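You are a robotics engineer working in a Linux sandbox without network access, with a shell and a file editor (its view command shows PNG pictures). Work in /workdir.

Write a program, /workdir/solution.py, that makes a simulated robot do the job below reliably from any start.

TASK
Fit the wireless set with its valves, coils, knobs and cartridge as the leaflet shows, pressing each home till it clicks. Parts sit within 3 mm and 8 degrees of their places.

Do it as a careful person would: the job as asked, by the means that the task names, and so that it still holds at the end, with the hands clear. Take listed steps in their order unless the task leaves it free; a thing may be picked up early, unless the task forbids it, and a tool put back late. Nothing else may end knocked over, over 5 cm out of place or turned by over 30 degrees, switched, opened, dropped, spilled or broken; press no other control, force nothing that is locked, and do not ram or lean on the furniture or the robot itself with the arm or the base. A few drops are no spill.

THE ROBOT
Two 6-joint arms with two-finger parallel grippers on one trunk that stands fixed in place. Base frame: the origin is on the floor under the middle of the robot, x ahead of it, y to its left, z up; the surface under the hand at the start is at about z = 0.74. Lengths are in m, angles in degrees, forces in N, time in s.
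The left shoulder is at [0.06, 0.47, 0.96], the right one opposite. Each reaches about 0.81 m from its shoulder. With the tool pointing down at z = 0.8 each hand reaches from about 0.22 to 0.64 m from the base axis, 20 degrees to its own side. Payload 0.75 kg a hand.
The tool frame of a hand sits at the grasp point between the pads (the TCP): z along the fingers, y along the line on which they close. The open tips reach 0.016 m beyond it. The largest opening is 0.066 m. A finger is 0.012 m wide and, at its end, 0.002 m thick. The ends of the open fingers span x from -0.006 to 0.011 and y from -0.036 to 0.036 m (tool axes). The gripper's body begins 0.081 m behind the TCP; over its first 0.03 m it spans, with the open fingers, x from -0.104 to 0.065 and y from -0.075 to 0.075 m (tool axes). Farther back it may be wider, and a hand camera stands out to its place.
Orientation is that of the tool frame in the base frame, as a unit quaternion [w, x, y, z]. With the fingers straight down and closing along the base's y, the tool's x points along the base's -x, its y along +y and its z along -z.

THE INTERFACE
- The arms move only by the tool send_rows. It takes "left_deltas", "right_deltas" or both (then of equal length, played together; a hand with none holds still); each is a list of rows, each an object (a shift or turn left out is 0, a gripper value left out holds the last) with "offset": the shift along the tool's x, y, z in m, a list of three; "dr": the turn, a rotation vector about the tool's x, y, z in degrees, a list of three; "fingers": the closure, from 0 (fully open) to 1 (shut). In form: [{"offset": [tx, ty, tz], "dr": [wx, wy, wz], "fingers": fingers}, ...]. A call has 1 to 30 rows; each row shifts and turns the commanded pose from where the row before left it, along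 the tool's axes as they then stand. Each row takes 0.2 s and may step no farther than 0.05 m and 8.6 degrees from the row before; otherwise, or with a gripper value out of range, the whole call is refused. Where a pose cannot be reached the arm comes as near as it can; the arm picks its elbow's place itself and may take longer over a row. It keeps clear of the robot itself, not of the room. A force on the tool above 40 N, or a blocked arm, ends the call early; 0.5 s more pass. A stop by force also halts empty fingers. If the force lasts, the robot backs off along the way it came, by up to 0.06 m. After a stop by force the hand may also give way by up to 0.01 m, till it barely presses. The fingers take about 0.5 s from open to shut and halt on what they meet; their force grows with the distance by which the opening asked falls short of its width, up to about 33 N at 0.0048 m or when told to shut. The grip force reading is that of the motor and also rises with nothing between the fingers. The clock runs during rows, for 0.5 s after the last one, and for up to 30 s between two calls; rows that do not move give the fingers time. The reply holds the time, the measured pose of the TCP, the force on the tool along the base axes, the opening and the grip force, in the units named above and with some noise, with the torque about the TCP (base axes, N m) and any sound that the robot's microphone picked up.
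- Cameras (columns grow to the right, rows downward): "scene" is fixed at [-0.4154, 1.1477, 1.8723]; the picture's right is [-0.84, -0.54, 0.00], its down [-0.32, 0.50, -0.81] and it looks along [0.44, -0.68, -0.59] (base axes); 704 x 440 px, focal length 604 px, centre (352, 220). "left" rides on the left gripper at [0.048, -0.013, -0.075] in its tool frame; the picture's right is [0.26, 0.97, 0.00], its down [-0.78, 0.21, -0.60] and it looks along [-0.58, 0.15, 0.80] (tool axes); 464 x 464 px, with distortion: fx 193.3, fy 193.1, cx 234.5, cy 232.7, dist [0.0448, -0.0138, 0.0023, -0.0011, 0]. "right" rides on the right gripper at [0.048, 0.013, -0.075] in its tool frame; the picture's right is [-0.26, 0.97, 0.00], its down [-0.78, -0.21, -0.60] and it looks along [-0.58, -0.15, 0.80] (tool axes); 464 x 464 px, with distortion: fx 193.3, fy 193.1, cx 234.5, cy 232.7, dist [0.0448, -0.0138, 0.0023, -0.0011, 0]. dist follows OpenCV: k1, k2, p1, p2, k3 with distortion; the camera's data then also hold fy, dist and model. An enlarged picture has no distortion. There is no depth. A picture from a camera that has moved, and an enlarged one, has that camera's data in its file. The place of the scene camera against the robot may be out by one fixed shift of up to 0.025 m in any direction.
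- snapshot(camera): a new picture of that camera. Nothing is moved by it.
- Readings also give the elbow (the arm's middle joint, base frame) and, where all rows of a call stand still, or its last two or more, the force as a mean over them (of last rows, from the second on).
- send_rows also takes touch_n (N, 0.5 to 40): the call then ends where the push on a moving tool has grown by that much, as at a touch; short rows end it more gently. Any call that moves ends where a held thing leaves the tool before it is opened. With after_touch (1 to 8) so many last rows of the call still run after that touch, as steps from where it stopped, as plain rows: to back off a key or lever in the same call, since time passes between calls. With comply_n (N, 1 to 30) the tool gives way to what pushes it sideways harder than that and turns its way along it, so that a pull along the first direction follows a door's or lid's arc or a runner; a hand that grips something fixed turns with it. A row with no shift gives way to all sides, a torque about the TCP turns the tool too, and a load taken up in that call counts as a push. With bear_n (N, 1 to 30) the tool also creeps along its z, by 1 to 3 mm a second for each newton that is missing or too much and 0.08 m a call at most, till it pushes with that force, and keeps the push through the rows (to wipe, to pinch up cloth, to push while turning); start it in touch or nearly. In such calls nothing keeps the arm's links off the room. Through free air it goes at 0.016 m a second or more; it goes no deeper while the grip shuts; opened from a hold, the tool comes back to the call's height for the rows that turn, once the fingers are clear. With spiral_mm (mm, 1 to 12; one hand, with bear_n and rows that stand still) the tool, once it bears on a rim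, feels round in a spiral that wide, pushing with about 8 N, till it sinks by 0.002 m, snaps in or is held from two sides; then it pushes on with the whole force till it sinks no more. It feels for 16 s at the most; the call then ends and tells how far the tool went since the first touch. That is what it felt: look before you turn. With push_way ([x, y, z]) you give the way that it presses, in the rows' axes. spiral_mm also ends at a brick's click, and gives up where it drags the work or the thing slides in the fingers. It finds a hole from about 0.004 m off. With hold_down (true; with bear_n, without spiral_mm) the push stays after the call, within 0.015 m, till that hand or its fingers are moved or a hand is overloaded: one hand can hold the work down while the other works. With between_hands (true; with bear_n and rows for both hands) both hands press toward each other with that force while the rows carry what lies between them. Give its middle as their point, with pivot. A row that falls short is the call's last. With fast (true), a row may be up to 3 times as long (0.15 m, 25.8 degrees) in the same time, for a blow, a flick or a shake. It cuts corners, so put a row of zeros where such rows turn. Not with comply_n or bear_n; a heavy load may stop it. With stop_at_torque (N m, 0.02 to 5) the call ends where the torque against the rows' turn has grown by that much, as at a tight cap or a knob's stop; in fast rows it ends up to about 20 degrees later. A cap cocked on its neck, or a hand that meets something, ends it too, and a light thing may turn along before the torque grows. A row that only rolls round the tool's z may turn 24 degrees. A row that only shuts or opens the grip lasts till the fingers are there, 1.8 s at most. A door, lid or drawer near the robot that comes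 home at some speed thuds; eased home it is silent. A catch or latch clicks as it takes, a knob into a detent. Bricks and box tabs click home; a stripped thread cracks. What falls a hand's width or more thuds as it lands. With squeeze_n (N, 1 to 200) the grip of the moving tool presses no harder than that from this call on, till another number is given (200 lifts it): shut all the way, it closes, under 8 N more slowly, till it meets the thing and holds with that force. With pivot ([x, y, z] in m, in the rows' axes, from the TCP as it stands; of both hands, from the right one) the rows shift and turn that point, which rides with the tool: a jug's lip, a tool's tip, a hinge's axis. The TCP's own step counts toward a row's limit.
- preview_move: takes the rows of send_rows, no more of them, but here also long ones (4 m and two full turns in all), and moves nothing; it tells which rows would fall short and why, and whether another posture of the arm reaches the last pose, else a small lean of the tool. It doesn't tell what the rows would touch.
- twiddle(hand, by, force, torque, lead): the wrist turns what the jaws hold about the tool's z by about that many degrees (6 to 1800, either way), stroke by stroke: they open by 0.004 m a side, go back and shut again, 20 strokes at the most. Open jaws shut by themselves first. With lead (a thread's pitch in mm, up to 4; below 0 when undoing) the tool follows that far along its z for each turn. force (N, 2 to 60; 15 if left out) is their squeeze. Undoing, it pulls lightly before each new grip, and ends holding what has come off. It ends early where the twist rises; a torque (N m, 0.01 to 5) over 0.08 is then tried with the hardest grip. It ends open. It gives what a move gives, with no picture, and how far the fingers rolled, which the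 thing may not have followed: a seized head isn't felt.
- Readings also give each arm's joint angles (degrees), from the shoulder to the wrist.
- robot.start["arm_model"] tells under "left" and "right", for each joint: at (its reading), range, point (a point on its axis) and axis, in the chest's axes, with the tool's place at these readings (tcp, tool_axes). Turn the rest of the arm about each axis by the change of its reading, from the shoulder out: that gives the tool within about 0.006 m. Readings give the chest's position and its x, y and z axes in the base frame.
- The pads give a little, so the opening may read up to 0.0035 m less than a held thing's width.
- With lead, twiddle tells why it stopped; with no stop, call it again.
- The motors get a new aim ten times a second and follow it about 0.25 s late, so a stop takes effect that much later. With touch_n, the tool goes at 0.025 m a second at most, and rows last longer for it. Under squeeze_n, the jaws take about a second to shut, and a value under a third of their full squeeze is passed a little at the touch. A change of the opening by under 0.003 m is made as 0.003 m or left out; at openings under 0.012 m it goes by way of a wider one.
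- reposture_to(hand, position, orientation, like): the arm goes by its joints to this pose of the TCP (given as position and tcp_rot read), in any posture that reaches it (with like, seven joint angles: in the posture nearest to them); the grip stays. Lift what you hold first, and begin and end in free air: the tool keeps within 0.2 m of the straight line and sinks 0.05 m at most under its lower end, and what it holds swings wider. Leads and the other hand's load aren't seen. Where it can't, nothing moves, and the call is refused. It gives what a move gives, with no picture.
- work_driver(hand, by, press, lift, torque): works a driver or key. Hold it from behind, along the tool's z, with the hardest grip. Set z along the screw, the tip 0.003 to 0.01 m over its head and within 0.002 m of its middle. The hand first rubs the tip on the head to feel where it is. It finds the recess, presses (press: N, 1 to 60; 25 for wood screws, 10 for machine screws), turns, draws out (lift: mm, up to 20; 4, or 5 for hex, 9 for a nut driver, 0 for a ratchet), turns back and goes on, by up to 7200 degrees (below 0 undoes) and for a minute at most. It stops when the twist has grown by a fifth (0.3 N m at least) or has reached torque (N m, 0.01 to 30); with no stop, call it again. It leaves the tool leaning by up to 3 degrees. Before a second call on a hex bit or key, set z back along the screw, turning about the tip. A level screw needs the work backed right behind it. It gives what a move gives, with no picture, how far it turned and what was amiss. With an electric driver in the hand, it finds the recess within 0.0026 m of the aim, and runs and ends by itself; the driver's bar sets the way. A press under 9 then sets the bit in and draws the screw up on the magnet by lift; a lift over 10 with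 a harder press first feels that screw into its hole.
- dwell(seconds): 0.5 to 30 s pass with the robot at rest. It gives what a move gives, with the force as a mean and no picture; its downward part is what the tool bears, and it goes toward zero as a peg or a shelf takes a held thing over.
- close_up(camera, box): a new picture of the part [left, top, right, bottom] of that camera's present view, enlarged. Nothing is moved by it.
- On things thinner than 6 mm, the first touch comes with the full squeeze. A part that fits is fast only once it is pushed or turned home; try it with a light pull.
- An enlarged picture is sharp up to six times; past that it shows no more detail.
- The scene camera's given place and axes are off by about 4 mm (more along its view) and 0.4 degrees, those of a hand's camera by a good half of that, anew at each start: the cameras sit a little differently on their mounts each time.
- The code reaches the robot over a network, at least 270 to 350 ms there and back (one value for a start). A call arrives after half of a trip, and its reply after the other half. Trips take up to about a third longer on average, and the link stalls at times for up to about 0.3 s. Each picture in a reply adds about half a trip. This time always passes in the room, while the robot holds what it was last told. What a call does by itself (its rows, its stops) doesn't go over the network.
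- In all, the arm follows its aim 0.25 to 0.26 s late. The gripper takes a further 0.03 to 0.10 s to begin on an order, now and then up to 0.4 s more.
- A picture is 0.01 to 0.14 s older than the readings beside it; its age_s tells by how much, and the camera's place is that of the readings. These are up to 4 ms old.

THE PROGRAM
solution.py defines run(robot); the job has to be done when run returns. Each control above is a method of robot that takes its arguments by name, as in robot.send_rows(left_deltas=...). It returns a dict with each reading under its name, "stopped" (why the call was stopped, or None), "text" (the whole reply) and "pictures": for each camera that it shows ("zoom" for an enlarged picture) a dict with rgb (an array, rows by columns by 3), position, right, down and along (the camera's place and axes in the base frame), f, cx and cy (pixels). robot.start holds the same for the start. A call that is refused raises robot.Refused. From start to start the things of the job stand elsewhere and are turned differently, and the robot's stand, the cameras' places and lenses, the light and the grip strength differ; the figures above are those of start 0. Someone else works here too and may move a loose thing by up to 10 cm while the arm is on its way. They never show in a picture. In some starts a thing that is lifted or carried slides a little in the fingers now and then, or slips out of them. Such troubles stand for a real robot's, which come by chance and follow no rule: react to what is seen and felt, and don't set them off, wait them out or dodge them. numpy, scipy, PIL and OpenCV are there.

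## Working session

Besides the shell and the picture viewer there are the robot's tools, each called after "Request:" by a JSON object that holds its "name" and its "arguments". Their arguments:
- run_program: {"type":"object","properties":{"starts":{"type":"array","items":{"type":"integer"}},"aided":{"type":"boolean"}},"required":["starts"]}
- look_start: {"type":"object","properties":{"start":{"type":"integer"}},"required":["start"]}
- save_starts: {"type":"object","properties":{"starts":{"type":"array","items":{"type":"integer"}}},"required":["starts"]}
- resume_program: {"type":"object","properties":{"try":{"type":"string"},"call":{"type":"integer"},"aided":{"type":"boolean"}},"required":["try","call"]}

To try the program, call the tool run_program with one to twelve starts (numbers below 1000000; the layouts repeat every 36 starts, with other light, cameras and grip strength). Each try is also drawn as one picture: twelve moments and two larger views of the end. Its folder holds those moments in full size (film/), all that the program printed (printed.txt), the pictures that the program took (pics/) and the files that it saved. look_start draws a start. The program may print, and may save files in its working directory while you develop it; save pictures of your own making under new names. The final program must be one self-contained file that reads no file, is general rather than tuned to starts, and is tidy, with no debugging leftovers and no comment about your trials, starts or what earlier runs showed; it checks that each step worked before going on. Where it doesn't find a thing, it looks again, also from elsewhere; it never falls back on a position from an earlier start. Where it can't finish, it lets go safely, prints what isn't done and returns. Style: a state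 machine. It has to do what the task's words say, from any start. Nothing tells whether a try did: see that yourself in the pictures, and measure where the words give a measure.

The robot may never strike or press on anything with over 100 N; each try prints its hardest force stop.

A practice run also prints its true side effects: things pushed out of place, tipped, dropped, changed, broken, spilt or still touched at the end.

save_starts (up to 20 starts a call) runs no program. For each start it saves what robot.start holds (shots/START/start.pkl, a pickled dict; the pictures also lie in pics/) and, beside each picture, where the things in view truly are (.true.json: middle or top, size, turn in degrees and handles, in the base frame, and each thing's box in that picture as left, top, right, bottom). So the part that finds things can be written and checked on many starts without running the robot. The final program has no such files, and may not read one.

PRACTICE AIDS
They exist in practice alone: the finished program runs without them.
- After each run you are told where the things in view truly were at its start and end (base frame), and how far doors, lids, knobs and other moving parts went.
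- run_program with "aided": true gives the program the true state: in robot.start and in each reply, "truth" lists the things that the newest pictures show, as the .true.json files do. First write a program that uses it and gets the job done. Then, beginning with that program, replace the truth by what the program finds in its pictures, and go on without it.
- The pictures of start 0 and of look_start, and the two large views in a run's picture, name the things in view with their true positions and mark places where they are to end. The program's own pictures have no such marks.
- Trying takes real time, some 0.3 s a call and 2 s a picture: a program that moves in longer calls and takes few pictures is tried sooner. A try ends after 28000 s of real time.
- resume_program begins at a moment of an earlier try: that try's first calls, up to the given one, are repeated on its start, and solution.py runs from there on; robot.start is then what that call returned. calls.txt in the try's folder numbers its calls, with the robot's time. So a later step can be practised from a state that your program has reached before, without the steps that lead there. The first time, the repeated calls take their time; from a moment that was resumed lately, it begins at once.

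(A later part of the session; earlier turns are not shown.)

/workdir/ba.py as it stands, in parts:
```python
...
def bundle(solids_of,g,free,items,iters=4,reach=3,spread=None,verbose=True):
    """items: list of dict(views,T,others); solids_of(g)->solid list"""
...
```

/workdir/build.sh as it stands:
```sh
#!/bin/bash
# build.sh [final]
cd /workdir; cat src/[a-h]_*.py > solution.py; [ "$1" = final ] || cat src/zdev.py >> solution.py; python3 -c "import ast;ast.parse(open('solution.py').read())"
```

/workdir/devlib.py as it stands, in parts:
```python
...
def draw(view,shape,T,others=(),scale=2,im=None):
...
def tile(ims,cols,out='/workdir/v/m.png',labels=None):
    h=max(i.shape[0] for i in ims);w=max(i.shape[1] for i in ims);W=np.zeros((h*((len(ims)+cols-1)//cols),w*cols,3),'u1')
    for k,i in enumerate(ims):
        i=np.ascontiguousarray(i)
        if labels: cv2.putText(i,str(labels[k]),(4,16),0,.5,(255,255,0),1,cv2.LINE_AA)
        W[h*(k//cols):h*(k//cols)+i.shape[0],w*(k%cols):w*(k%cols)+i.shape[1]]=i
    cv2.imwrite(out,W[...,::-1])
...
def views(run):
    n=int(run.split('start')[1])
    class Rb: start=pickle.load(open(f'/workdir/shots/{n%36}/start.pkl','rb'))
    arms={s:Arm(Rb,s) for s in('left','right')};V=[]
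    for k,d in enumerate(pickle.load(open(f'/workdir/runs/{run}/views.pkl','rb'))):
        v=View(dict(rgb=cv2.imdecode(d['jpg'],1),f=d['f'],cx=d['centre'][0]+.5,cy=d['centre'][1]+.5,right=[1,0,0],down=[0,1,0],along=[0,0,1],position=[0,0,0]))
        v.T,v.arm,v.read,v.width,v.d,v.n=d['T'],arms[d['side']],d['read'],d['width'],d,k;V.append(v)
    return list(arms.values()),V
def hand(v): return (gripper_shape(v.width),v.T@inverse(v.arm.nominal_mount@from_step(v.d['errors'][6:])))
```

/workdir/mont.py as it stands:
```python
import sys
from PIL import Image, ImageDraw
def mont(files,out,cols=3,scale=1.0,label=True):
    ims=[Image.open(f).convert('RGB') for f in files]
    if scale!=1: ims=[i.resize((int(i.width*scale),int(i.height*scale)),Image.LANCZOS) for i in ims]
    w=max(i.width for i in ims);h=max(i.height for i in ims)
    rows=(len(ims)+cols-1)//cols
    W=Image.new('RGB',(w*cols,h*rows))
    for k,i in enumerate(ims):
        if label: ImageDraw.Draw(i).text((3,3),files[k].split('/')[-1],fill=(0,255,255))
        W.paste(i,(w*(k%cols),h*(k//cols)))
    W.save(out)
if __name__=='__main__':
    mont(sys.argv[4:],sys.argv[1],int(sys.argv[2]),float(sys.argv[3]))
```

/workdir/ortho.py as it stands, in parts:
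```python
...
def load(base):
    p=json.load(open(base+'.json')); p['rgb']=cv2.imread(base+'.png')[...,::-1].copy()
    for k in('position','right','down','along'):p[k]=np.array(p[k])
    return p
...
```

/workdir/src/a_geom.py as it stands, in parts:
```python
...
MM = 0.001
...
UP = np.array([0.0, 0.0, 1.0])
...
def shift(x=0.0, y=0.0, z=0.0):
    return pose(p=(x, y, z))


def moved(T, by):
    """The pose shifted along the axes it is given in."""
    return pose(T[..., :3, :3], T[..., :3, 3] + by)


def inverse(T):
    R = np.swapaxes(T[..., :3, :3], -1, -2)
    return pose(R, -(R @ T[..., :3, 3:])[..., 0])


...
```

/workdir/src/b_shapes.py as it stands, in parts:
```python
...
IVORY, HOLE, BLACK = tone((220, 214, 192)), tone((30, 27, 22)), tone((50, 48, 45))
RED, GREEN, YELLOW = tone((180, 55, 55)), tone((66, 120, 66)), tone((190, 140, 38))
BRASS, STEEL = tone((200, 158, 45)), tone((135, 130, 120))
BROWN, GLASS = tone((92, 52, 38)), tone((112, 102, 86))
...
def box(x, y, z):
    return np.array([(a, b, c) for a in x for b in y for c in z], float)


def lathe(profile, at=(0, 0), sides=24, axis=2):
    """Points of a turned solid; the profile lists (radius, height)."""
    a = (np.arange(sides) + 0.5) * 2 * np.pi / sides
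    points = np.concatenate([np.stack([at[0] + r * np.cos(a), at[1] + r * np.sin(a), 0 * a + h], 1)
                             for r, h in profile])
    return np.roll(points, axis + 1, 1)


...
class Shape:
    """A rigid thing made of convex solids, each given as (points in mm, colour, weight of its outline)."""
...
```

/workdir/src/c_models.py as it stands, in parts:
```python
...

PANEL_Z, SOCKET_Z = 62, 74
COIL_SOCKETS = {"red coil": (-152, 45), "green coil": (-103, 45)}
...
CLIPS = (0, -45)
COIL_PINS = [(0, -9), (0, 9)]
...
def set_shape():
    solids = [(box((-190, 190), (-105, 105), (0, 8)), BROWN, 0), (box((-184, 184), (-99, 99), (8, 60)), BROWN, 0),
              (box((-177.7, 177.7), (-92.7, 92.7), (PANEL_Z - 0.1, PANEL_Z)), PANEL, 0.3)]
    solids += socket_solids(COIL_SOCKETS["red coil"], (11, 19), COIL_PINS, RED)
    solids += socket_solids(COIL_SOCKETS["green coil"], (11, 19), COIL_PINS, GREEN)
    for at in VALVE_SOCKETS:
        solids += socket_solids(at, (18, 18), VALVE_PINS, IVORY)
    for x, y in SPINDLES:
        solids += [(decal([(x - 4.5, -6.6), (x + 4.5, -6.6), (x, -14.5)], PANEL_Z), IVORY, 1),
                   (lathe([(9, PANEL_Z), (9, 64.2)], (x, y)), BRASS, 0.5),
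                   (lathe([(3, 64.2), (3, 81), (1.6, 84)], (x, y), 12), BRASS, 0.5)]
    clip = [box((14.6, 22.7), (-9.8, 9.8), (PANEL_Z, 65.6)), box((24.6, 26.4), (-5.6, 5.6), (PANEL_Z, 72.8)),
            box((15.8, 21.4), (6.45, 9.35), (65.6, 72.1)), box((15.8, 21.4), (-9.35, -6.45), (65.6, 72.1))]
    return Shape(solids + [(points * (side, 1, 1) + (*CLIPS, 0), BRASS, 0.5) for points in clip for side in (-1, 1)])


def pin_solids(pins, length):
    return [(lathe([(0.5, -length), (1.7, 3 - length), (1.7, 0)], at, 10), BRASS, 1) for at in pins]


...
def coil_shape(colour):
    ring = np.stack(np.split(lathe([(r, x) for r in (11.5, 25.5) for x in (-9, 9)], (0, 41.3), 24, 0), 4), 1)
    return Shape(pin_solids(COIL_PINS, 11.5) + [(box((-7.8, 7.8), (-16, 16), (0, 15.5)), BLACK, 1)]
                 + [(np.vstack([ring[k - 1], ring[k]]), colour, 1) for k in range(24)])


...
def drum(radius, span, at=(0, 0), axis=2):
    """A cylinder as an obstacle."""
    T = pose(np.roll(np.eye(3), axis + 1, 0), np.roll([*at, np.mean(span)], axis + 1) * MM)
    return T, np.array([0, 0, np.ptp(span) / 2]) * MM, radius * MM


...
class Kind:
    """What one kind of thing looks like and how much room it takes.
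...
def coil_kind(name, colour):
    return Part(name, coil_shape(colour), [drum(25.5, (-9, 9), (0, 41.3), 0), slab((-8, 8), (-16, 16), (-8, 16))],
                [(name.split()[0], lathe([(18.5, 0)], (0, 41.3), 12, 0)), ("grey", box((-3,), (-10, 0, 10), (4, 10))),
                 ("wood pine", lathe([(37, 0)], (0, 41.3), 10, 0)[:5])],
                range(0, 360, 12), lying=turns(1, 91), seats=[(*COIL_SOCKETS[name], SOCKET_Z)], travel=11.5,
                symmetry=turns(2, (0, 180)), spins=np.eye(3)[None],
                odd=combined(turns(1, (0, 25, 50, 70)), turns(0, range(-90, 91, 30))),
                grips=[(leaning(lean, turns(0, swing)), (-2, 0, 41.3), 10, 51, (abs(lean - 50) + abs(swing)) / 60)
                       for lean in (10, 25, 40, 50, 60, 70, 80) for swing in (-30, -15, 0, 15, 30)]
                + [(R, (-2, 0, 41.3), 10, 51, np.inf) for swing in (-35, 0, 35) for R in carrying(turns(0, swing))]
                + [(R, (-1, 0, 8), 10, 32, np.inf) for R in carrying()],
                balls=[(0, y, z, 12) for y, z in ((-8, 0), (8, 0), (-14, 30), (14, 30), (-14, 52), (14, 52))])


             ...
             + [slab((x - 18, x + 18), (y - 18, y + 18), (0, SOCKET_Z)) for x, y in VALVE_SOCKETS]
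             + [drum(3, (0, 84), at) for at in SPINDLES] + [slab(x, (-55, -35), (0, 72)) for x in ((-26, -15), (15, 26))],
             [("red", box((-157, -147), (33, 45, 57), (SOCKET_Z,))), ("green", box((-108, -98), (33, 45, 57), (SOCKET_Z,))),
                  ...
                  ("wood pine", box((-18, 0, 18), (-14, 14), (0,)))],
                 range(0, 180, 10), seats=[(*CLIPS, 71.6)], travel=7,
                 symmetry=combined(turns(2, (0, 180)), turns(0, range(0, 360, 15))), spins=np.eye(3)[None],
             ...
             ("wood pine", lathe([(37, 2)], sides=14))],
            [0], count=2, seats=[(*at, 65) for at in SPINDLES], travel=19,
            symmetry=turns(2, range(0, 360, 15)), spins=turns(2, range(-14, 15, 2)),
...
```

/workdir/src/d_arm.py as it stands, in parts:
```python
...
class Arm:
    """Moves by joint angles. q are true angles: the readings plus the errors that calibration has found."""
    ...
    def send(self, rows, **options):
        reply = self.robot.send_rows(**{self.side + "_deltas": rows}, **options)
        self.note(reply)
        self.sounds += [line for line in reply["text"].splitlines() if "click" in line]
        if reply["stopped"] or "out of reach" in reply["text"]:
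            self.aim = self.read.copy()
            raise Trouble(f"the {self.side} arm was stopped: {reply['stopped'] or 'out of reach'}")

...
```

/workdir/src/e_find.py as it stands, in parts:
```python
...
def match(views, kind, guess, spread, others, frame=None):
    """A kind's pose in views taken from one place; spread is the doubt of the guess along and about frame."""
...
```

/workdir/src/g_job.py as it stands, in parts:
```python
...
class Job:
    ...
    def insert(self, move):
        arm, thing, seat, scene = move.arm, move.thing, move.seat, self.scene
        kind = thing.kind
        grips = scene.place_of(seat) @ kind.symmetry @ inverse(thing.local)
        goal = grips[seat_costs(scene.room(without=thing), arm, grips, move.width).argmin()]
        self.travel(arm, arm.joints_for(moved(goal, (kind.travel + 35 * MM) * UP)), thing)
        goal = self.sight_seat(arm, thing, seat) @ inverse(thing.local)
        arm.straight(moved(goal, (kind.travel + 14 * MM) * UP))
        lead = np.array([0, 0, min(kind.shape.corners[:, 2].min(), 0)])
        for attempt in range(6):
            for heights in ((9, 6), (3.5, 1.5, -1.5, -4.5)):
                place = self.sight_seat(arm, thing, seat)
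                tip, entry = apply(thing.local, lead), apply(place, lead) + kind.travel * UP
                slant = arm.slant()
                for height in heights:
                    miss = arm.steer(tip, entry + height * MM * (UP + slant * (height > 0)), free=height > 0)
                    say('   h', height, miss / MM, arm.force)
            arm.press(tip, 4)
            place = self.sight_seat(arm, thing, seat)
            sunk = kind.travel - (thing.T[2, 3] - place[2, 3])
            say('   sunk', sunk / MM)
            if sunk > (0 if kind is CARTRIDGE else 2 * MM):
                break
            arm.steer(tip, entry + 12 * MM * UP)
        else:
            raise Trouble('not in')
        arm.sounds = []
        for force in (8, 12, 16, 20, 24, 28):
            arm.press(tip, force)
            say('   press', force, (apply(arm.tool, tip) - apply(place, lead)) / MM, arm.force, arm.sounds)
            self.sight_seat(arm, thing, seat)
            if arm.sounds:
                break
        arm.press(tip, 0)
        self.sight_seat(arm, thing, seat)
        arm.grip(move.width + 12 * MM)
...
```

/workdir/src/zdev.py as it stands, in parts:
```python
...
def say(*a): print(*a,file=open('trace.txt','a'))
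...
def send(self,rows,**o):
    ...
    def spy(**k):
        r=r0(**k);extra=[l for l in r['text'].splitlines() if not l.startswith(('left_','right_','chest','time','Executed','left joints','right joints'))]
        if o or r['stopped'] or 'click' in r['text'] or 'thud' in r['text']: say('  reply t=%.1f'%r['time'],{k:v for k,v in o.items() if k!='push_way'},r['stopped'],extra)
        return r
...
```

```bash
cd /workdir && grep "reply" runs/022_start0/trace.txt | cut -c1-400; python3 -c "
import json
for t in json.load(open('shots/0/pics/000_scene.true.json'))['things']: print(t)" | cut -c1-260; python3 mont.py v/m.png 3 1.3 runs/022_start0/o14[2-4]_*.jpg; ls runs/022_start0/ | grep -v seat | tail -20; head -c 1500 runs/022_start0/calls.txt | tail -5
```

```text
  reply t=337.3 {} stopped in row 5 (left hand): the held thing left the tool; the commanded pose is now the measured one ['stopped in row 5 (left hand): the held thing left the tool; the commanded pose is now the measured one']
{'name': 'wireless set', 'centre': [0.414, -0.041, 0.782], 'size': [0.38, 0.21, 0.084], 'yaw': -94.0, 'tilt': 0, 'foot_top_z': [0.74, 0.824], 'box': [263, 183, 394, 278]}
{'name': 'radio valve', 'centre': [0.676, -0.481, 0.758], 'size': [0.038, 0.038, 0.1], 'yaw': -41.0, 'tilt': 86, 'foot_top_z': [0.732, 0.783], 'box': [339, 139, 353, 149]}
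{'name': 'radio valve', 'centre': [0.403, -0.458, 0.758], 'size': [0.038, 0.038, 0.1], 'yaw': -50.0, 'tilt': 86, 'foot_top_z': [0.732, 0.783], 'box': [387, 163, 416, 173]}
{'name': 'radio valve', 'centre': [0.462, -0.536, 0.758], 'size': [0.038, 0.038, 0.1], 'yaw': -84.0, 'tilt': 86, 'foot_top_z': [0.732, 0.783], 'box': [388, 146, 409, 161]}
{'name': 'red coil', 'centre': [0.325, 0.384, 0.749], 'size': [0.018, 0.051, 0.08], 'yaw': 5.0, 'tilt': 91, 'foot_top_z': [0.739, 0.759], 'box': [249, 318, 280, 340]}
{'name': 'green coil', 'centre': [0.579, 0.129, 0.749], 'size': [0.018, 0.051, 0.08], 'yaw': -155.0, 'tilt': 91, 'foot_top_z': [0.739, 0.759], 'box': [238, 234, 266, 249]}
{'name': 'tuning knob', 'centre': [0.373, 0.22, 0.751], 'size': [0.056, 0.056, 0.023], 'yaw': 179.0, 'tilt': 0, 'foot_top_z': [0.74, 0.763], 'box': [279, 277, 300, 294]}
{'name': 'tuning knob', 'centre': [0.242, 0.245, 0.751], 'size': [0.056, 0.056, 0.023], 'yaw': -23.0, 'tilt': 0, 'foot_top_z': [0.74, 0.763]}
{'name': 'yellow cartridge', 'centre': [0.34, -0.265, 0.746], 'size': [0.046, 0.012, 0.012], 'yaw': -13.0, 'tilt': 0, 'foot_top_z': [0.74, 0.752]}
{'name': 'coil block', 'centre': [0.495, 0.264, 0.752], 'size': [0.15, 0.08, 0.025], 'yaw': -90.0, 'tilt': 0, 'foot_top_z': [0.74, 0.765], 'box': [214, 253, 273, 301]}
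{'name': 'cartridge rest', 'centre': [0.38, -0.346, 0.746], 'size': [0.03, 0.05, 0.012], 'yaw': -90.0, 'tilt': 0, 'foot_top_z': [0.74, 0.752], 'box': [382, 183, 399, 193]}
o064_cartridgerest.jpg
o065_knob.jpg
o066_knob.jpg
o067_cartridge.jpg
o068_cartridge.jpg
o069_held.jpg
o092_knob.jpg
o093_knob.jpg
o094_held.jpg
o117_knob.jpg
o118_knob.jpg
o119_held.jpg
o142_greencoil.jpg
o143_greencoil.jpg
o144_held.jpg
pics
printed.txt
solution.py
trace.txt
views.pkl
76 82.2 s close_up
77 83.2 s close_up
78 90.9 s send_rows
79 92.2 s send_rows
80 
```

View /workdir/v/m.png

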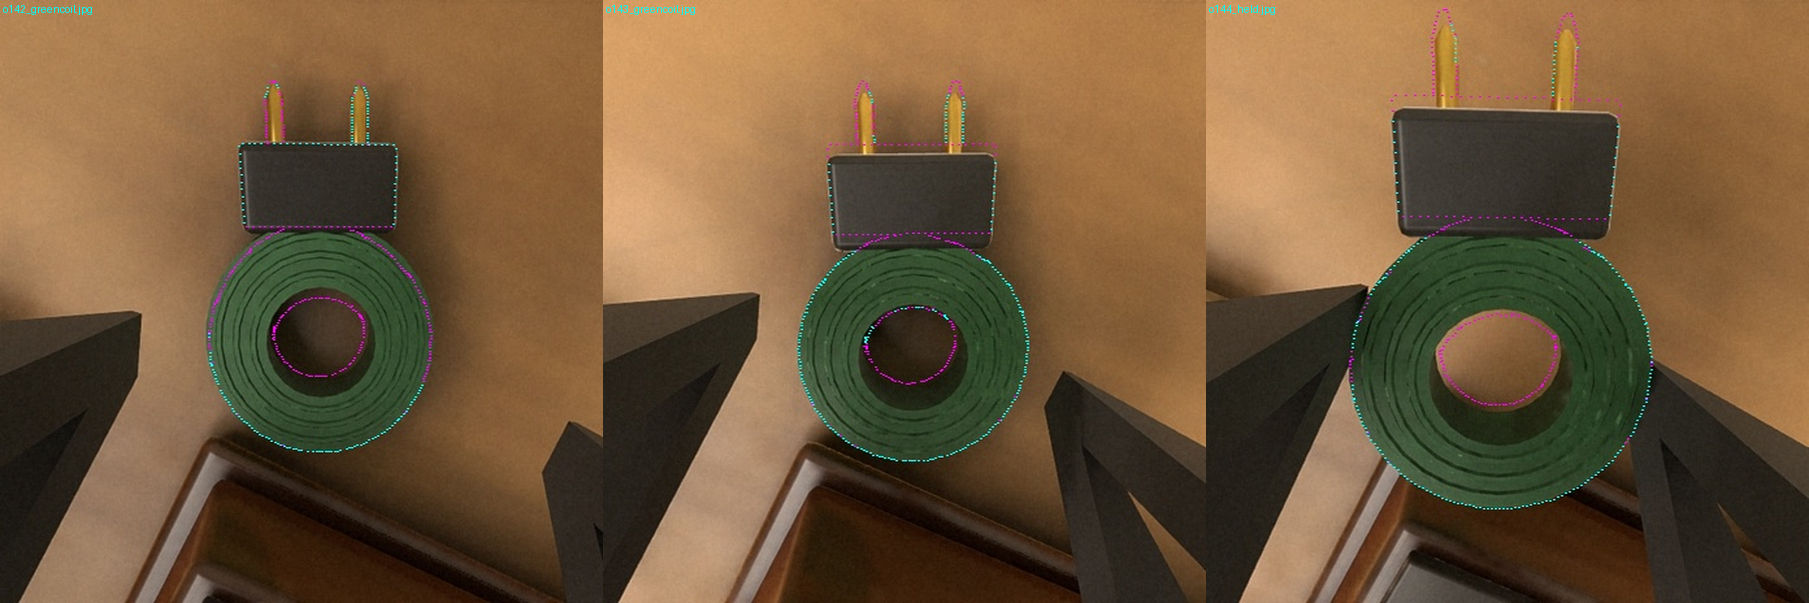

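```bash
cd /workdir && cat ba.py partcal.py; grep -h "coil" runs/022_start0/trace.txt | grep -v block | cut -c1-150
```

```text
from devlib import *
def bundle(solids_of,g,free,items,iters=4,reach=3,spread=None,verbose=True):
    """items: list of dict(views,T,others); solids_of(g)->solid list"""
    g=dict(g)
    def boxes(g): return np.array([(np.min(p,0),np.max(p,0)) for p,_,_ in solids_of(g)])*MM
    for it in range(iters):
        sh=Shape(solids_of(g));B=boxes(g);Bs=[boxes({**g,k:g[k]+.01}) for k in free]
        H=np.eye(len(free))*1e-1;b=np.zeros(len(free));sup=[]
        for d in items:
            f=Fit(d['views'],sh,d.get('guess',d['T']),spread or [.02]*3+[.08]*3,d['others'],reach=.003,start=d['T']);d['T']=f.T;d['sup']=f.support;sup.append(f.support)
            if f.support<.55 and it>0 or f.support<.4: continue
            Js=[];ms=[];ws=[]
            for e in f.edges:
                at,sure=e.search(f.T,reach)
                M=np.sum((e.pixels(f.T@from_step(np.vstack([np.zeros(6),1e-5*np.eye(6)])))-at)*e.normals,-1);m=M[0];J=list((M[1:]-m)/1e-5)
                P0=e.points;u=(P0-B[e.owner,0])/np.maximum(B[e.owner,1]-B[e.owner,0],1e-9)
                for B2 in Bs:
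                    e.points=B2[e.owner,0]+u*(B2[e.owner,1]-B2[e.owner,0]);J.append((np.sum((e.pixels(f.T)-at)*e.normals,-1)-m)/.01)
                e.points=P0;Js.append(np.array(J));ms.append(m);ws.append(sure*e.weights/(1+(m/1.2)**2)**2)
            J=np.concatenate(Js,1);m=np.concatenate(ms);w=np.concatenate(ws)
            A=(J*w)@J.T;c=(J*w)@m;A[:6,:6]+=np.diag(1/np.array(spread or [.02]*3+[.08]*3)**2);K=A[6:,:6]@np.linalg.inv(A[:6,:6])
            H+=A[6:,6:]-K@A[:6,6:];b+=c[6:]-K@c[:6]
        dx=-np.linalg.solve(H,b)
        for k,x in zip(free,dx): g[k]=round(float(g[k]+x),2)
        if verbose: print(it,'sup %.3f'%np.mean(sup),{k:g[k] for k in free} if it>=iters-2 else '')
    print('sd',dict(zip(free,np.sqrt(np.diag(np.linalg.inv(H))).round(2).tolist())))
    return g
from ba import *
from setcal import fingers
F=fingers(.066)
GV=dict(br=15,bh=22,pp=7,pr=1.6,pl=12,pt=3,n0=12.5,r1=19,z1=55,z0=48,r0=18.5,r2=14.5,z2=72,r3=11.5,z3=81,r4=5,z4=87.5)
def valve(g):
    g=type('G',(),g)
    S=[(lathe([(g.br,0),(g.br,g.bh)],sides=32),BAKELITE,1)]
    S+=[(lathe([(g.pr*.3,-g.pl),(g.pr,g.pt-g.pl),(g.pr,0)],(a*g.pp,b*g.pp),10),tone((215,170,40)),1) for a in(-1,1) for b in(-1,1)]
    S.append((lathe([(g.n0,g.bh),(g.r0,g.z0),(g.r1,g.z1),(g.r2,g.z2)]),GLASS,.4))
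    S.append((lathe([(g.r2,g.z2),(g.r3,g.z3),(g.r4,g.z4)]),GLASS,0))
    return S
GC=dict(rr=25.5,ri=11.5,rw=9,rz=42,px=8,py=16,ph=16,pp=9,pr=1.6,pl=11,pt=3)
def coil(g):
    g=type('G',(),g)
    S=[(lathe([(g.rr,-g.rw),(g.rr,g.rw)],(0,g.rz),32,0),RED,1),(box((-g.px,g.px),(-g.py,g.py),(0,g.ph)),BLACK,1)]
    S+=[(lathe([(g.pr*.3,-g.pl),(g.pr,g.pt-g.pl),(g.pr,0)],(0,b*g.pp),10),tone((215,170,40)),1) for b in(-1,1)]
    return S
GK=dict(sr=28,sh=3,gr=15,gh=23,t0=22.5,t1=26.5,t2=20,tw=.45,tz=3.05)
def knob(g):
    g=type('G',(),g)
    S=[(lathe([(g.sr,0),(g.sr,g.sh)],sides=36),BLACK,1),(lathe([(g.gr,g.sh),(g.gr,g.gh)]),BLACK,1)]
    S+=[(decal([(r,w) for r in(g.t0 if k%3 else g.t2,g.t1) for w in(-g.tw,g.tw)],g.tz)@rot(2,k*10*DEG).T,IVORY,1) for k in range(36)]
    return S
GF=dict(r=5.5,cr=6,c0=14,c1=23)
def cart(g):
    g=type('G',(),g)
    return [(lathe([(g.r,-g.c0),(g.r,g.c0)],axis=0),YELLOW,1)]+[(lathe([(g.cr,s*g.c0),(g.cr,s*g.c1)],axis=0),STEEL,1) for s in(-1,1)]
L=[e for e in log('005_start2') if e['kind']=='pic']
def init(sh,e,X,c,Rs):
    v=View(e['pic']);O=[(F,tool_pose(e['r'],e['side']))]
    C=sorted([slide_onto(v,sh,pose(R,X-R@c),.02,O) for R in Rs],key=lambda t:-t[1])[:8]
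    fs=[Fit([v],sh,T,[.015]*3+[.1]*3,O,reach=.005) for T,_ in C];fs=[Fit([v],sh,f.T,[.015]*3+[.1]*3,O,reach=.003) for f in fs]
    f=max(fs,key=lambda f:f.support*f.count**.3);return dict(views=[v],T=f.T,others=O)
if __name__=='__main__':
  ims=[]
  def do(fn,G,free,items):
    g=bundle(fn,G,free.split(),items,iters=7,reach=5);ims.extend(draw(d['views'][0],Shape(fn(g)),d['T'],d['others'],scale=1) for d in items)
  Y=np.arange(0,360,12)*DEG
  do(knob,GK,'sh gr gh t0 t1 t2 tw tz',[init(Shape(knob(GK)),L[i],[.451,.088,.74],[0,0,0],[rot(2,a*DEG) for a in range(0,30,3)]) for i in(0,1)])
  do(coil,GC,'rz px py ph pp pr pl',[init(Shape(coil(GC)),L[i],[.347,.101,.749],[0,0,.028],[rot(2,a)@rot(1,91*DEG) for a in Y]) for i in(2,3)])
  do(cart,GF,'r cr c0',[init(Shape(cart(GF)),L[10],[.57,-.333,.746],[0,0,0],[rot(2,a) for a in Y])])
  do(valve,GV,'br bh pp pr pl n0 r2 z2',[init(Shape(valve(GV)),L[i],X,[0,0,.038],[rot(2,a)@rot(1,86*DEG)@rot(2,b*DEG) for a in Y for b in(0,22,45,67)]) for i,X in((6,[.432,-.327,.758]),(8,[.331,-.389,.758]),(9,[.331,-.389,.758]))])
  tile(ims,4)
  measure 6 red coil [334.6 368.7 748.7] merit 0.58 
  measure 19 green coil [577.1 113.2 750.3] merit 0.43 
  measure 25 green coil [579.9 120.6 752.7] merit 0.54 
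  measure 32 red coil [330.  376.5 749.9] merit 0.49 known
MOVE green coil left 1.5212758475602395 80.34406419478834
  measure 142 green coil [590.1 133.2 750. ] merit 0.42 known
  measure 143 green coil [591.8 133.7 749.7] merit 0.53 known
```

```bash
cd /workdir && cat > coilcal.py <<'EOF'
from ba import *
arms,V=views('022_start0')
G=dict(rr=25.5,ri=12,rw=9,rz=43,px=7.8,py=16,ph=17,pp=9,pr=1.7,pl=11.5,pt=3)
def coil(g):
    g=type('G',(),g)
    ring=np.stack(np.split(lathe([(r,x) for r in (g.ri,g.rr) for x in (-g.rw,g.rw)],(0,g.rz),24,0),4),1)
    S=[(box((-g.px,g.px),(-g.py,g.py),(0,g.ph)),BLACK,1)]+[(np.vstack([ring[k-1],ring[k]]),GREEN,1) for k in range(24)]
    S+=[(lathe([(.5,-g.pl),(g.pr,g.pt-g.pl),(g.pr,0)],(0,b*g.pp),10),BRASS,1) for b in(-1,1)]
    return S
items=[]
for n in (19,25,142,143,144):
    v=V[n]
    T=v.d['fit'] if 'fit' in v.d else v.T@inverse(V[143].T)@shift(0,0,0)@V[143].d['fit']
    k=Kind('c',Shape(coil(G)),[],[],[0])
    if n==144: T=moved(V[143].d['fit'],v.T[:3,3]-V[143].T[:3,3]+.018*UP)
    f=match([v],k,T,(6,6,6,5,5,5),[hand(v)]);f=match([v],k,f.T,(3,3,6,5,5,5),[hand(v)]);print(n,f.support)
    items.append(dict(views=[v],T=f.T,others=[hand(v)]))
g=bundle(coil,G,'rr ri rw rz px py ph pl'.split(),items,iters=9,reach=6)
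tile([draw(d['views'][0],Shape(coil(g)),d['T'],d['others'],scale=1) for d in items],3)
for d in items: print(d['sup'],d['T'][:3,3],d['T'][2,:3])
EOF
python3 coilcal.py
```

```text
19 0.37780420244463037
25 0.46464334420933934
142 0.469927810722594
143 0.4955949758344028
144 0.45421930154308315
0 sup 0.461 
1 sup 0.476 
2 sup 0.485 
3 sup 0.486 
4 sup 0.487 
5 sup 0.486 
6 sup 0.488 
7 sup 0.489 {'rr': 25.81, 'ri': 12.24, 'rw': 9.01, 'rz': 43.23, 'px': 7.89, 'py': 16.16, 'ph': 17.13, 'pl': 11.55}
8 sup 0.489 {'rr': 25.81, 'ri': 12.24, 'rw': 9.01, 'rz': 43.23, 'px': 7.89, 'py': 16.16, 'ph': 17.13, 'pl': 11.55}
sd {'rr': 3.16, 'ri': 3.16, 'rw': 3.16, 'rz': 3.16, 'px': 3.16, 'py': 3.16, 'ph': 3.16, 'pl': 3.16}
0.4303630106740011 [0.602 0.125 0.75 ] [-0.988 -0.048  0.144]
0.4786767038503099 [0.609 0.13  0.749] [-0.997  0.011 -0.075]
0.5198239931253118 [0.616 0.145 0.748] [-0.997  0.043 -0.068]
0.5146378116395192 [0.618 0.146 0.748] [-0.999  0.034  0.009]
0.5037550700261525 [0.613 0.148 0.792] [-0.999  0.046 -0.018]
```

View /workdir/v/m.png

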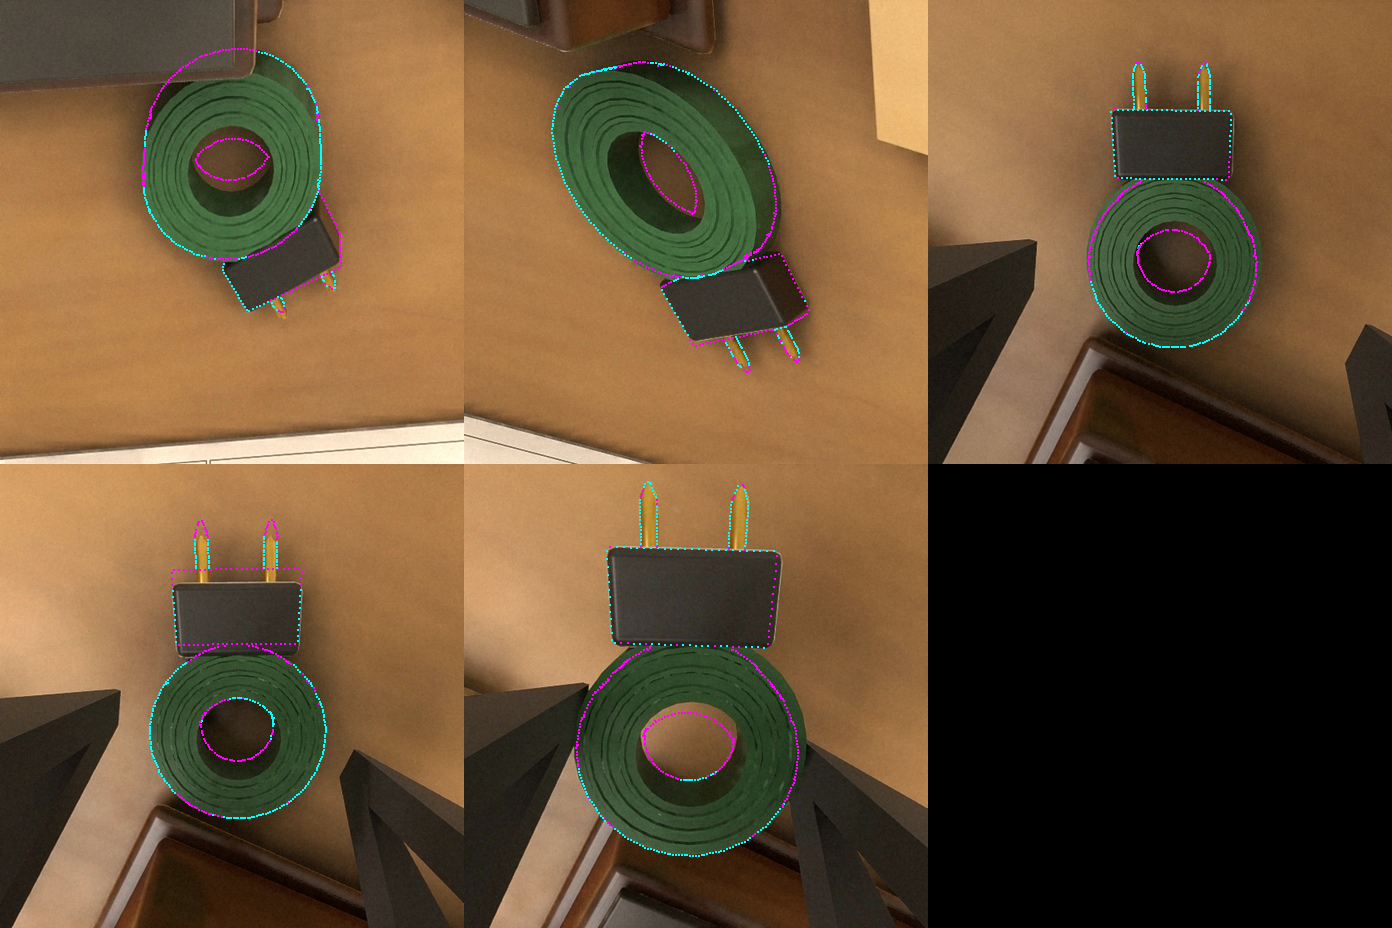

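```bash
cd /workdir && sed -i 's/if f.support<.55 and it>0 or f.support<.4: continue/if f.support<.3: continue/' ba.py && sed -i 's/^G=dict.*/G=dict(rr=26.8,ri=12.5,rw=9,rz=41.5,px=8,py=16.5,ph=17.5,pp=9,pr=1.7,pl=12,pt=3)/; s/for n in (19,25,142,143,144)/for n in (25,32,142,143,144)/; s/GREEN,1) for k/(GREEN+RED)\/2*0+GREEN,1) for k/' coilcal.py && sed -i 's/(25,32,142/(25,142/' coilcal.py && python3 coilcal.py
```

```text
25 0.4903466454647883
142 0.7853866085374278
143 0.7477129869872098
144 0.6582953235178327
0 sup 0.691 
1 sup 0.726 
2 sup 0.730 
3 sup 0.749 
4 sup 0.758 
5 sup 0.762 
6 sup 0.766 
7 sup 0.759 {'rr': 26.83, 'ri': 13.12, 'rw': 8.06, 'rz': 41.57, 'px': 7.72, 'py': 16.56, 'ph': 17.19, 'pl': 12.6}
8 sup 0.755 {'rr': 26.82, 'ri': 13.13, 'rw': 8.06, 'rz': 41.55, 'px': 7.7, 'py': 16.56, 'ph': 17.19, 'pl': 12.63}
sd {'rr': 0.07, 'ri': 0.06, 'rw': 0.07, 'rz': 0.11, 'px': 0.16, 'py': 0.05, 'ph': 0.05, 'pl': 0.13}
0.7137324628991903 [0.609 0.128 0.746] [-1.    -0.001 -0.028]
0.7591556079700614 [0.615 0.145 0.746] [-1.     0.017 -0.008]
0.7143321697635792 [0.616 0.145 0.746] [-1.     0.011 -0.007]
0.8346604867186038 [0.613 0.148 0.792] [-1.    -0.007  0.009]
```

View /workdir/v/m.png

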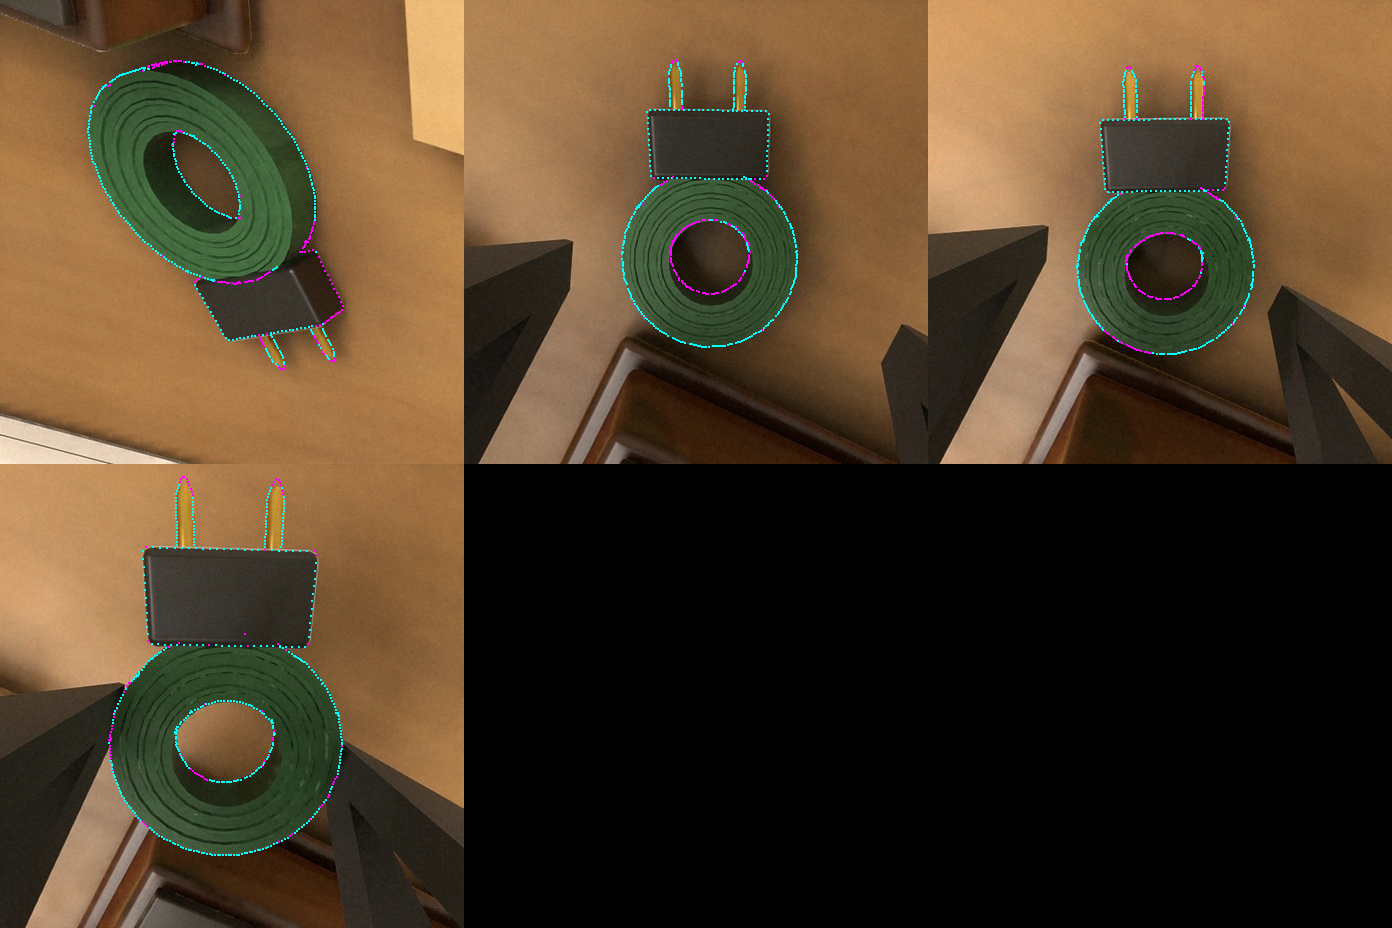

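```bash
cd /workdir && python3 - <<'EOF'
s=open('src/c_models.py').read()
R=[("PANEL_Z, SOCKET_Z = 62, 74","PANEL_Z, SOCKET_Z = 66, 78"),
("(box((-184, 184), (-99, 99), (8, 60)), BROWN, 0)","(box((-184, 184), (-99, 99), (8, 64)), BROWN, 0)"),
("(9, 64.2)]","(9, 68.2)]"),("[(3, 64.2), (3, 81), (1.6, 84)]","[(3, 68.2), (3, 85), (1.6, 88)]"),
("(PANEL_Z, 65.6)","(PANEL_Z, 69.6)"),("(PANEL_Z, 72.8)","(PANEL_Z, 76.8)"),("(65.6, 72.1)","(69.6, 76.1)"),
("drum(3, (0, 84), at)","drum(3, (0, 88), at)"),("(-55, -35), (0, 72))","(-55, -35), (0, 77))"),
("seats=[(*CLIPS, 71.6)]","seats=[(*CLIPS, 76)]"),("seats=[(*at, 65) for","seats=[(*at, 69) for"),
("for r in (11.5, 25.5) for x in (-9, 9)], (0, 41.3)","for r in (13.1, 26.8) for x in (-8, 8)], (0, 41.5)"),
("pin_solids(COIL_PINS, 11.5) + [(box((-7.8, 7.8), (-16, 16), (0, 15.5))","pin_solids(COIL_PINS, 12.5) + [(box((-7.8, 7.8), (-16.5, 16.5), (0, 17.2))"),
("drum(25.5, (-9, 9), (0, 41.3), 0)","drum(26.8, (-9, 9), (0, 41.5), 0)"),("lathe([(18.5, 0)], (0, 41.3)","lathe([(20, 0)], (0, 41.5)"),
("travel=11.5","travel=12.5"),("41.3","41.5"),("for swing in (-30, -15, 0, 15, 30)]","for swing in (-33, 0, 33)]"),("(-35, 0, 35)","(-33, 0, 33)")]
for a,b in R:
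    assert a in s,a
    s=s.replace(a,b)
open('src/c_models.py','w').write(s)
s=open('src/zdev.py').read()
s=s.replace("if o or r['stopped'] or 'click' in r['text'] or 'thud' in r['text']: say(","print(r['text'],list(r),file=open('texts.txt','a'))\n        if o or extra: say(")
open('src/zdev.py','w').write(s)
EOF
./build.sh
```

```text
(no output)
```

Request:
{"name": "run_program", "arguments": {"starts": [0]}}

```text
start 0: the program ran to its end; ended at 412 s after 304 calls; force stops 0; side effects: none; picture: runs/023_start0/film.png
truly, at the start (base frame, m): wireless set middle [0.414, -0.041, 0.782], turned -94.0 degrees; radio valve middle [0.676, -0.481, 0.758], turned -41.0 degrees; radio valve middle [0.403, -0.458, 0.758], turned -50.0 degrees; radio valve middle [0.462, -0.536, 0.758], turned -84.0 degrees; red coil middle [0.325, 0.384, 0.749], turned 5.0 degrees; green coil middle [0.579, 0.129, 0.749], turned -155.0 degrees; tuning knob middle [0.373, 0.22, 0.751], turned 179.0 degrees; tuning knob middle [0.242, 0.245, 0.751], turned -23.0 degrees; yellow cartridge middle [0.34, -0.265, 0.746], turned -13.0 degrees; coil block middle [0.495, 0.264, 0.752], turned -90.0 degrees; cartridge rest middle [0.38, -0.346, 0.746], turned -90.0 degrees
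truly, at the end (base frame, m): wireless set middle [0.414, -0.041, 0.782], turned -94.0 degrees; radio valve middle [0.676, -0.481, 0.758], turned -41.0 degrees; radio valve middle [0.403, -0.458, 0.758], turned -50.0 degrees; radio valve middle [0.462, -0.536, 0.758], turned -84.0 degrees; red coil middle [0.325, 0.384, 0.749], turned 5.0 degrees; green coil middle [0.466, 0.058, 0.847], turned 86.0 degrees; tuning knob middle [0.376, 0.067, 0.821], turned 116.0 degrees; tuning knob middle [0.361, -0.142, 0.821], turned 57.0 degrees; yellow cartridge middle [0.369, -0.039, 0.816], turned 86.0 degrees; coil block middle [0.495, 0.264, 0.752], turned -90.0 degrees; leaflet middle [0.765, 0.005, 0.873], turned -91.0 degrees; cartridge rest middle [0.38, -0.346, 0.746], turned -90.0 degrees
Traceback (most recent call last):
  File "solution.py", line 1395, in run
    try: _run(robot)
         ~~~~^^^^^^^
  File "solution.py", line 1349, in run
    job.insert(job.pick(move))
    ~~~~~~~~~~^^^^^^^^^^^^^^^^
  File "solution.py", line 1327, in insert
    arm.press(tip, force)
    ~~~~~~~~~^^^^^^^^^^^^
  File "solution.py", line 774, in press
    self.play(np.vstack([np.linspace(self.aim, aim, 4)[1:], aim, aim]))
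    ~~~~~~~~~^^^^^^^^^^^^^^^^^^^^^^^^^^^^^^^^^^^^^^^^^^^^^^^^^^^^^^^^^^
  File "solution.py", line 716, in play
    self.send([{"offset": step[:3].tolist(), "dr": (step[3:] / DEG).tolist()}
    ~~~~~~~~~^^^^^^^^^^^^^^^^^^^^^^^^^^^^^^^^^^^^^^^^^^^^^^^^^^^^^^^^^^^^^^^^
  File "solution.py", line 1390, in send
    try: _send(self,rows,**o)
         ~~~~~^^^^^^^^^^^^^^^
  File "solution.py", line 708, in send
    raise Trouble(f"the {self.side} arm was stopped: {reply['stopped'] or 'out of reach'}")
<run_path>.Trouble: the left arm was stopped: stopped in row 3 (left hand): the held thing left the tool; the commanded pose is now the measured one
```

```bash
cd /workdir && grep -v "^  measure\|calib\|^seat" runs/023_start0/trace.txt | cut -c1-500 | awk '/MOVE/{n++} n>=4 || /reply|bounds|MOVE/' | tail -150; tail -22 runs/023_start0/texts.txt | cut -c1-600
```

```text
bounds [ 192.5  830.  -750.   547.5] [('leaflet', array([775.4,   7. , 874.2]), 0.62), ('knob', array([252.2, 244.7, 749.7]), 0.67), ('knob', array([382.9, 221.3, 747.3]), 0.88), ('red coil', array([333.9, 383.8, 749.6]), 0.69), ('coil block', array([507.5, 268. , 745.1]), 0.93), ('valve block', array([509.5, 233.8, 752.8]), 0.66), ('cartridge rest', array([524.2, 331.1, 745.7]), 0.7), ('green coil', array([589.1, 129.3, 750.1]), 0.76), ('cartridge', array([ 351.9, -267.9,  740.3]), 0.76), ('val
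MOVE cartridge right 2.2444824798204075 0.0
  reply t=134.3 {} None ['heard: snap']
MOVE knob left 0.03198382033622832 10.000000000000012
  reply t=224.8 {} None ['heard: snap']
MOVE knob left 0.5106828161370858 40.00000000000001
  reply t=300.3 {} None ['heard: snap']
MOVE green coil left 7.466789424708367 70.0
at grip [ 3.3  1.2 -4.6  0.4 -0.3 -0.4] [-9.8  9.4  8.2]
width 50.7 51.0
held 141 [ 1.1  0.7  0.3  0.9  0.2 -0.2] merit 0.80
   off [ 3.6  1.9 52.9  0.8  0.3 -1.1] force [-6.7  3.7  1.5]
   off [ 1.2 -0.8 27.1  1.   0.7 -0.2] force [ 1.1 -1.   1.8]
   h 9 [ 0.2  0.5 -1.2] [ 1.  -1.5  2. ]
   h 6 [ 0.2  2.  -0.4] [-7.   3.9  2.1]
   off [-3.5  0.3 18.6  0.8  0.3 -0.1] force [-7.   3.9  2.1]
   h 3.5 [0.6 0.5 0.2] [-6.2  3.5  2.3]
   h 1.5 [ 0.6  0.5 -0.1] [-7.7  5.   2.1]
   h -1.5 [ 0.3  0.1 -0. ] [-6.3  4.1  2.6]
   h -4.5 [ 1.5 -1.   3.6] [1.  0.8 4.2]
   off [ 0.1  1.1 11.2  1.   0.7  0.8] force [0.1 1.7 5.9]
   sunk 1.2840955284477047
   off [-0.5  0.2 20.2 -1.4  1.3  0.7] force [-0.1  1.8 -4.7]
   h 9 [-1.4 -3.1  0.7] [ 8.3 -4.5 -5. ]
   h 6 [ 0.3 -0.4  3. ] [ 0.6 -1.   2.4]
   off [-2.  -0.1 21.  -0.   1.1  0.2] force [ 0.6 -1.   2.4]
   h 3.5 [ 1.   1.  -0.8] [-6.7  4.6  1.8]
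   h 1.5 [2.6 0.4 1.3] [ 1.6 -0.4  1.8]
   h -1.5 [-0.9 -0.3  0.6] [ 1.9 -0.9  2.1]
   h -4.5 [-0.9 -0.9  3.6] [-6.8  4.4  3.6]
   off [ 1.3 -0.8 11.4  0.2  0.9  1.2] force [ 5.  -2.   5.3]
   sunk 1.1118457980329628
   off [-0.  -1.2 20.1 -2.   1.9  0. ] force [-1.1 -0.7 -6.1]
   h 9 [-2.  -2.9  0.1] [-1.7 -0.2 -5.3]
   h 6 [2.2 0.  3.2] [ 0.8 -1.4  1.9]
   off [-2.4  2.2 21.4 -0.4  1.8  0. ] force [ 0.8 -1.4  1.9]
   h 3.5 [1.8 2.5 0. ] [1.7 0.9 2.4]
   h 1.5 [-0.5 -0.5 -0.3] [0.3 0.2 1. ]
   h -1.5 [ 0.4 -0.7  0.9] [-8.9  3.9  3.1]
   h -4.5 [ 0.8 -0.3  2.5] [-0.1  2.   3.9]
   off [-0.7 -0.3  4.2 -0.5  3.1  0.4] force [-0.1 -0.1  1.7]
   sunk 8.27989003388312
   press 8 [-0.3  0.8  1.8] [ 0.6 -0.1  8.2] []
   off [-0.8 -0.2  1.9 -0.7  2.9  1. ] force [ 0.6 -0.1  8.2]
   press 12 [-0.1  0.9  1.5] [-0.3  1.2 14. ] []
   off [-0.7 -0.1  1.6 -1.   2.8  1.2] force [-0.3  1.2 14. ]
   press 16 [-0.1  0.8  1.5] [-0.1  0.7 18.4] []
   off [-0.5  0.2  1.6 -1.   2.4  1.1] force [-0.1  0.7 18.4]
  reply t=404.7 {} None ['heard: snap']
   press 20 [-0.6  2.4 -0.4] [ 1.8  1.6 20.5] []
   off [-1.  -0.3  0.8 -0.4  0.5  1.1] force [ 1.8  1.6 20.5]
   press 24 [-1.2  3.8 -7.5] [ 4.4 -3.5 20.1] []
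   off [-1.3 -0.4 -6.6 -0.7 -0.6  1.8] force [ 4.4 -3.5 20.1]
  reply t=411.5 {} stopped in row 3 (left hand): the held thing left the tool; the commanded pose is now the measured one ['stopped in row 3 (left hand): the held thing left the tool; the commanded pose is now the measured one']
cpu 49.309450321999996
chest axes: [[1.0, 0.0, 0.0002], [0.0, 1.0, 0.0002], [-0.0002, -0.0002, 1.0]] ['stopped', 'text', 'time', 'left_position', 'left_tcp_rot', 'left_wrist_force', 'left_mean force', 'left_wrist_torque', 'left_width', 'left_grip_force', 'left_joint angles', 'left_elbow', 'right_position', 'right_tcp_rot', 'right_wrist_force', 'right_mean force', 'right_wrist_torque', 'right_width', 'right_grip_force', 'right_joint angles', 'right_elbow', "left joints allow a turn about the tool's z of", 'chest position', 'chest axes', 'pictures']
time: 411.5
left_position: [0.4587, 0.0801, 0.825]
left_tcp_rot: [0.344, 0.62, 0.568, -0.418]
left_wrist_force: [2.4, -1.4, -0.5]
left_wrist_torque: [0.03, -0.06, 0.04]
left_width: 0.0
left_grip_force: 17.6
left_joint angles: [26.3, 47.3, 0.0, 87.6, 83.9, 60.3, -126.4]
left_elbow: [0.294, 0.3541, 1.1189]
right_position: [0.3098, -0.4747, 1.1477]
right_tcp_rot: [0.031, 0.03, 0.999, -0.011]
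right_wrist_force: [-0.7, -0.3, 0.5]
right_wrist_torque: [-0.03, -0.02, 0.0]
right_width: 0.0226
right_grip_force: 0.0
right_joint angles: [0.0, -20.7, 0.0, 94.2, -1.4, 103.0, 3.0]
right_elbow: [0.0099, -0.47, 1.262]
left joints allow a turn about the tool's z of: [50.0, -300.0]
chest position: [-0.0, 0.0002, 0.96]
chest axes: [[1.0, 0.0, 0.0], [0.0, 1.0, 0.0], [0.0, 0.0, 1.0]]
stopped in row 3 (left hand): the held thing left the tool; the commanded pose is now the measured one ['stopped', 'text', 'time', 'left_position', 'left_tcp_rot', 'left_wrist_force', 'left_wrist_torque', 'left_width', 'left_grip_force', 'left_joint angles', 'left_elbow', 'right_position', 'right_tcp_rot', 'right_wrist_force', 'right_wrist_torque', 'right_width', 'right_grip_force', 'right_joint angles', 'right_elbow', "left joints allow a turn about the tool's z of", 'chest position', 'chest axes', 'stopped in row 3 (left hand)', 'pictures']
```

```bash
cd /workdir && python3 - <<'EOF'
s=open('src/d_arm.py').read()
s=s.replace('''[line for line in reply["text"].splitlines() if "click" in line]''','''[line for line in reply["text"].splitlines() if line.startswith("heard")]''')
open('src/d_arm.py','w').write(s)
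s=open('src/g_job.py').read()
s=s.replace("for heights in ((9, 6), (3.5, 1.5, -1.5, -4.5)):","for heights in ((10, 7), (4, 1.5, -1, -3.5)):")
s=s.replace("entry + height * MM * (UP + slant * (height > 0)), free=height > 0)","entry + height * MM * UP + (height + 1) * MM * slant, free=height > 0)")
s=s.replace("for attempt in range(6)","for attempt in range(12)")
s=s.replace("        arm.sounds = []\n","").replace("        lead = np.array([0, 0,","        arm.sounds = []\n        lead = np.array([0, 0,")
open('src/g_job.py','w').write(s)
EOF
./build.sh
```

```text
(no output)
```

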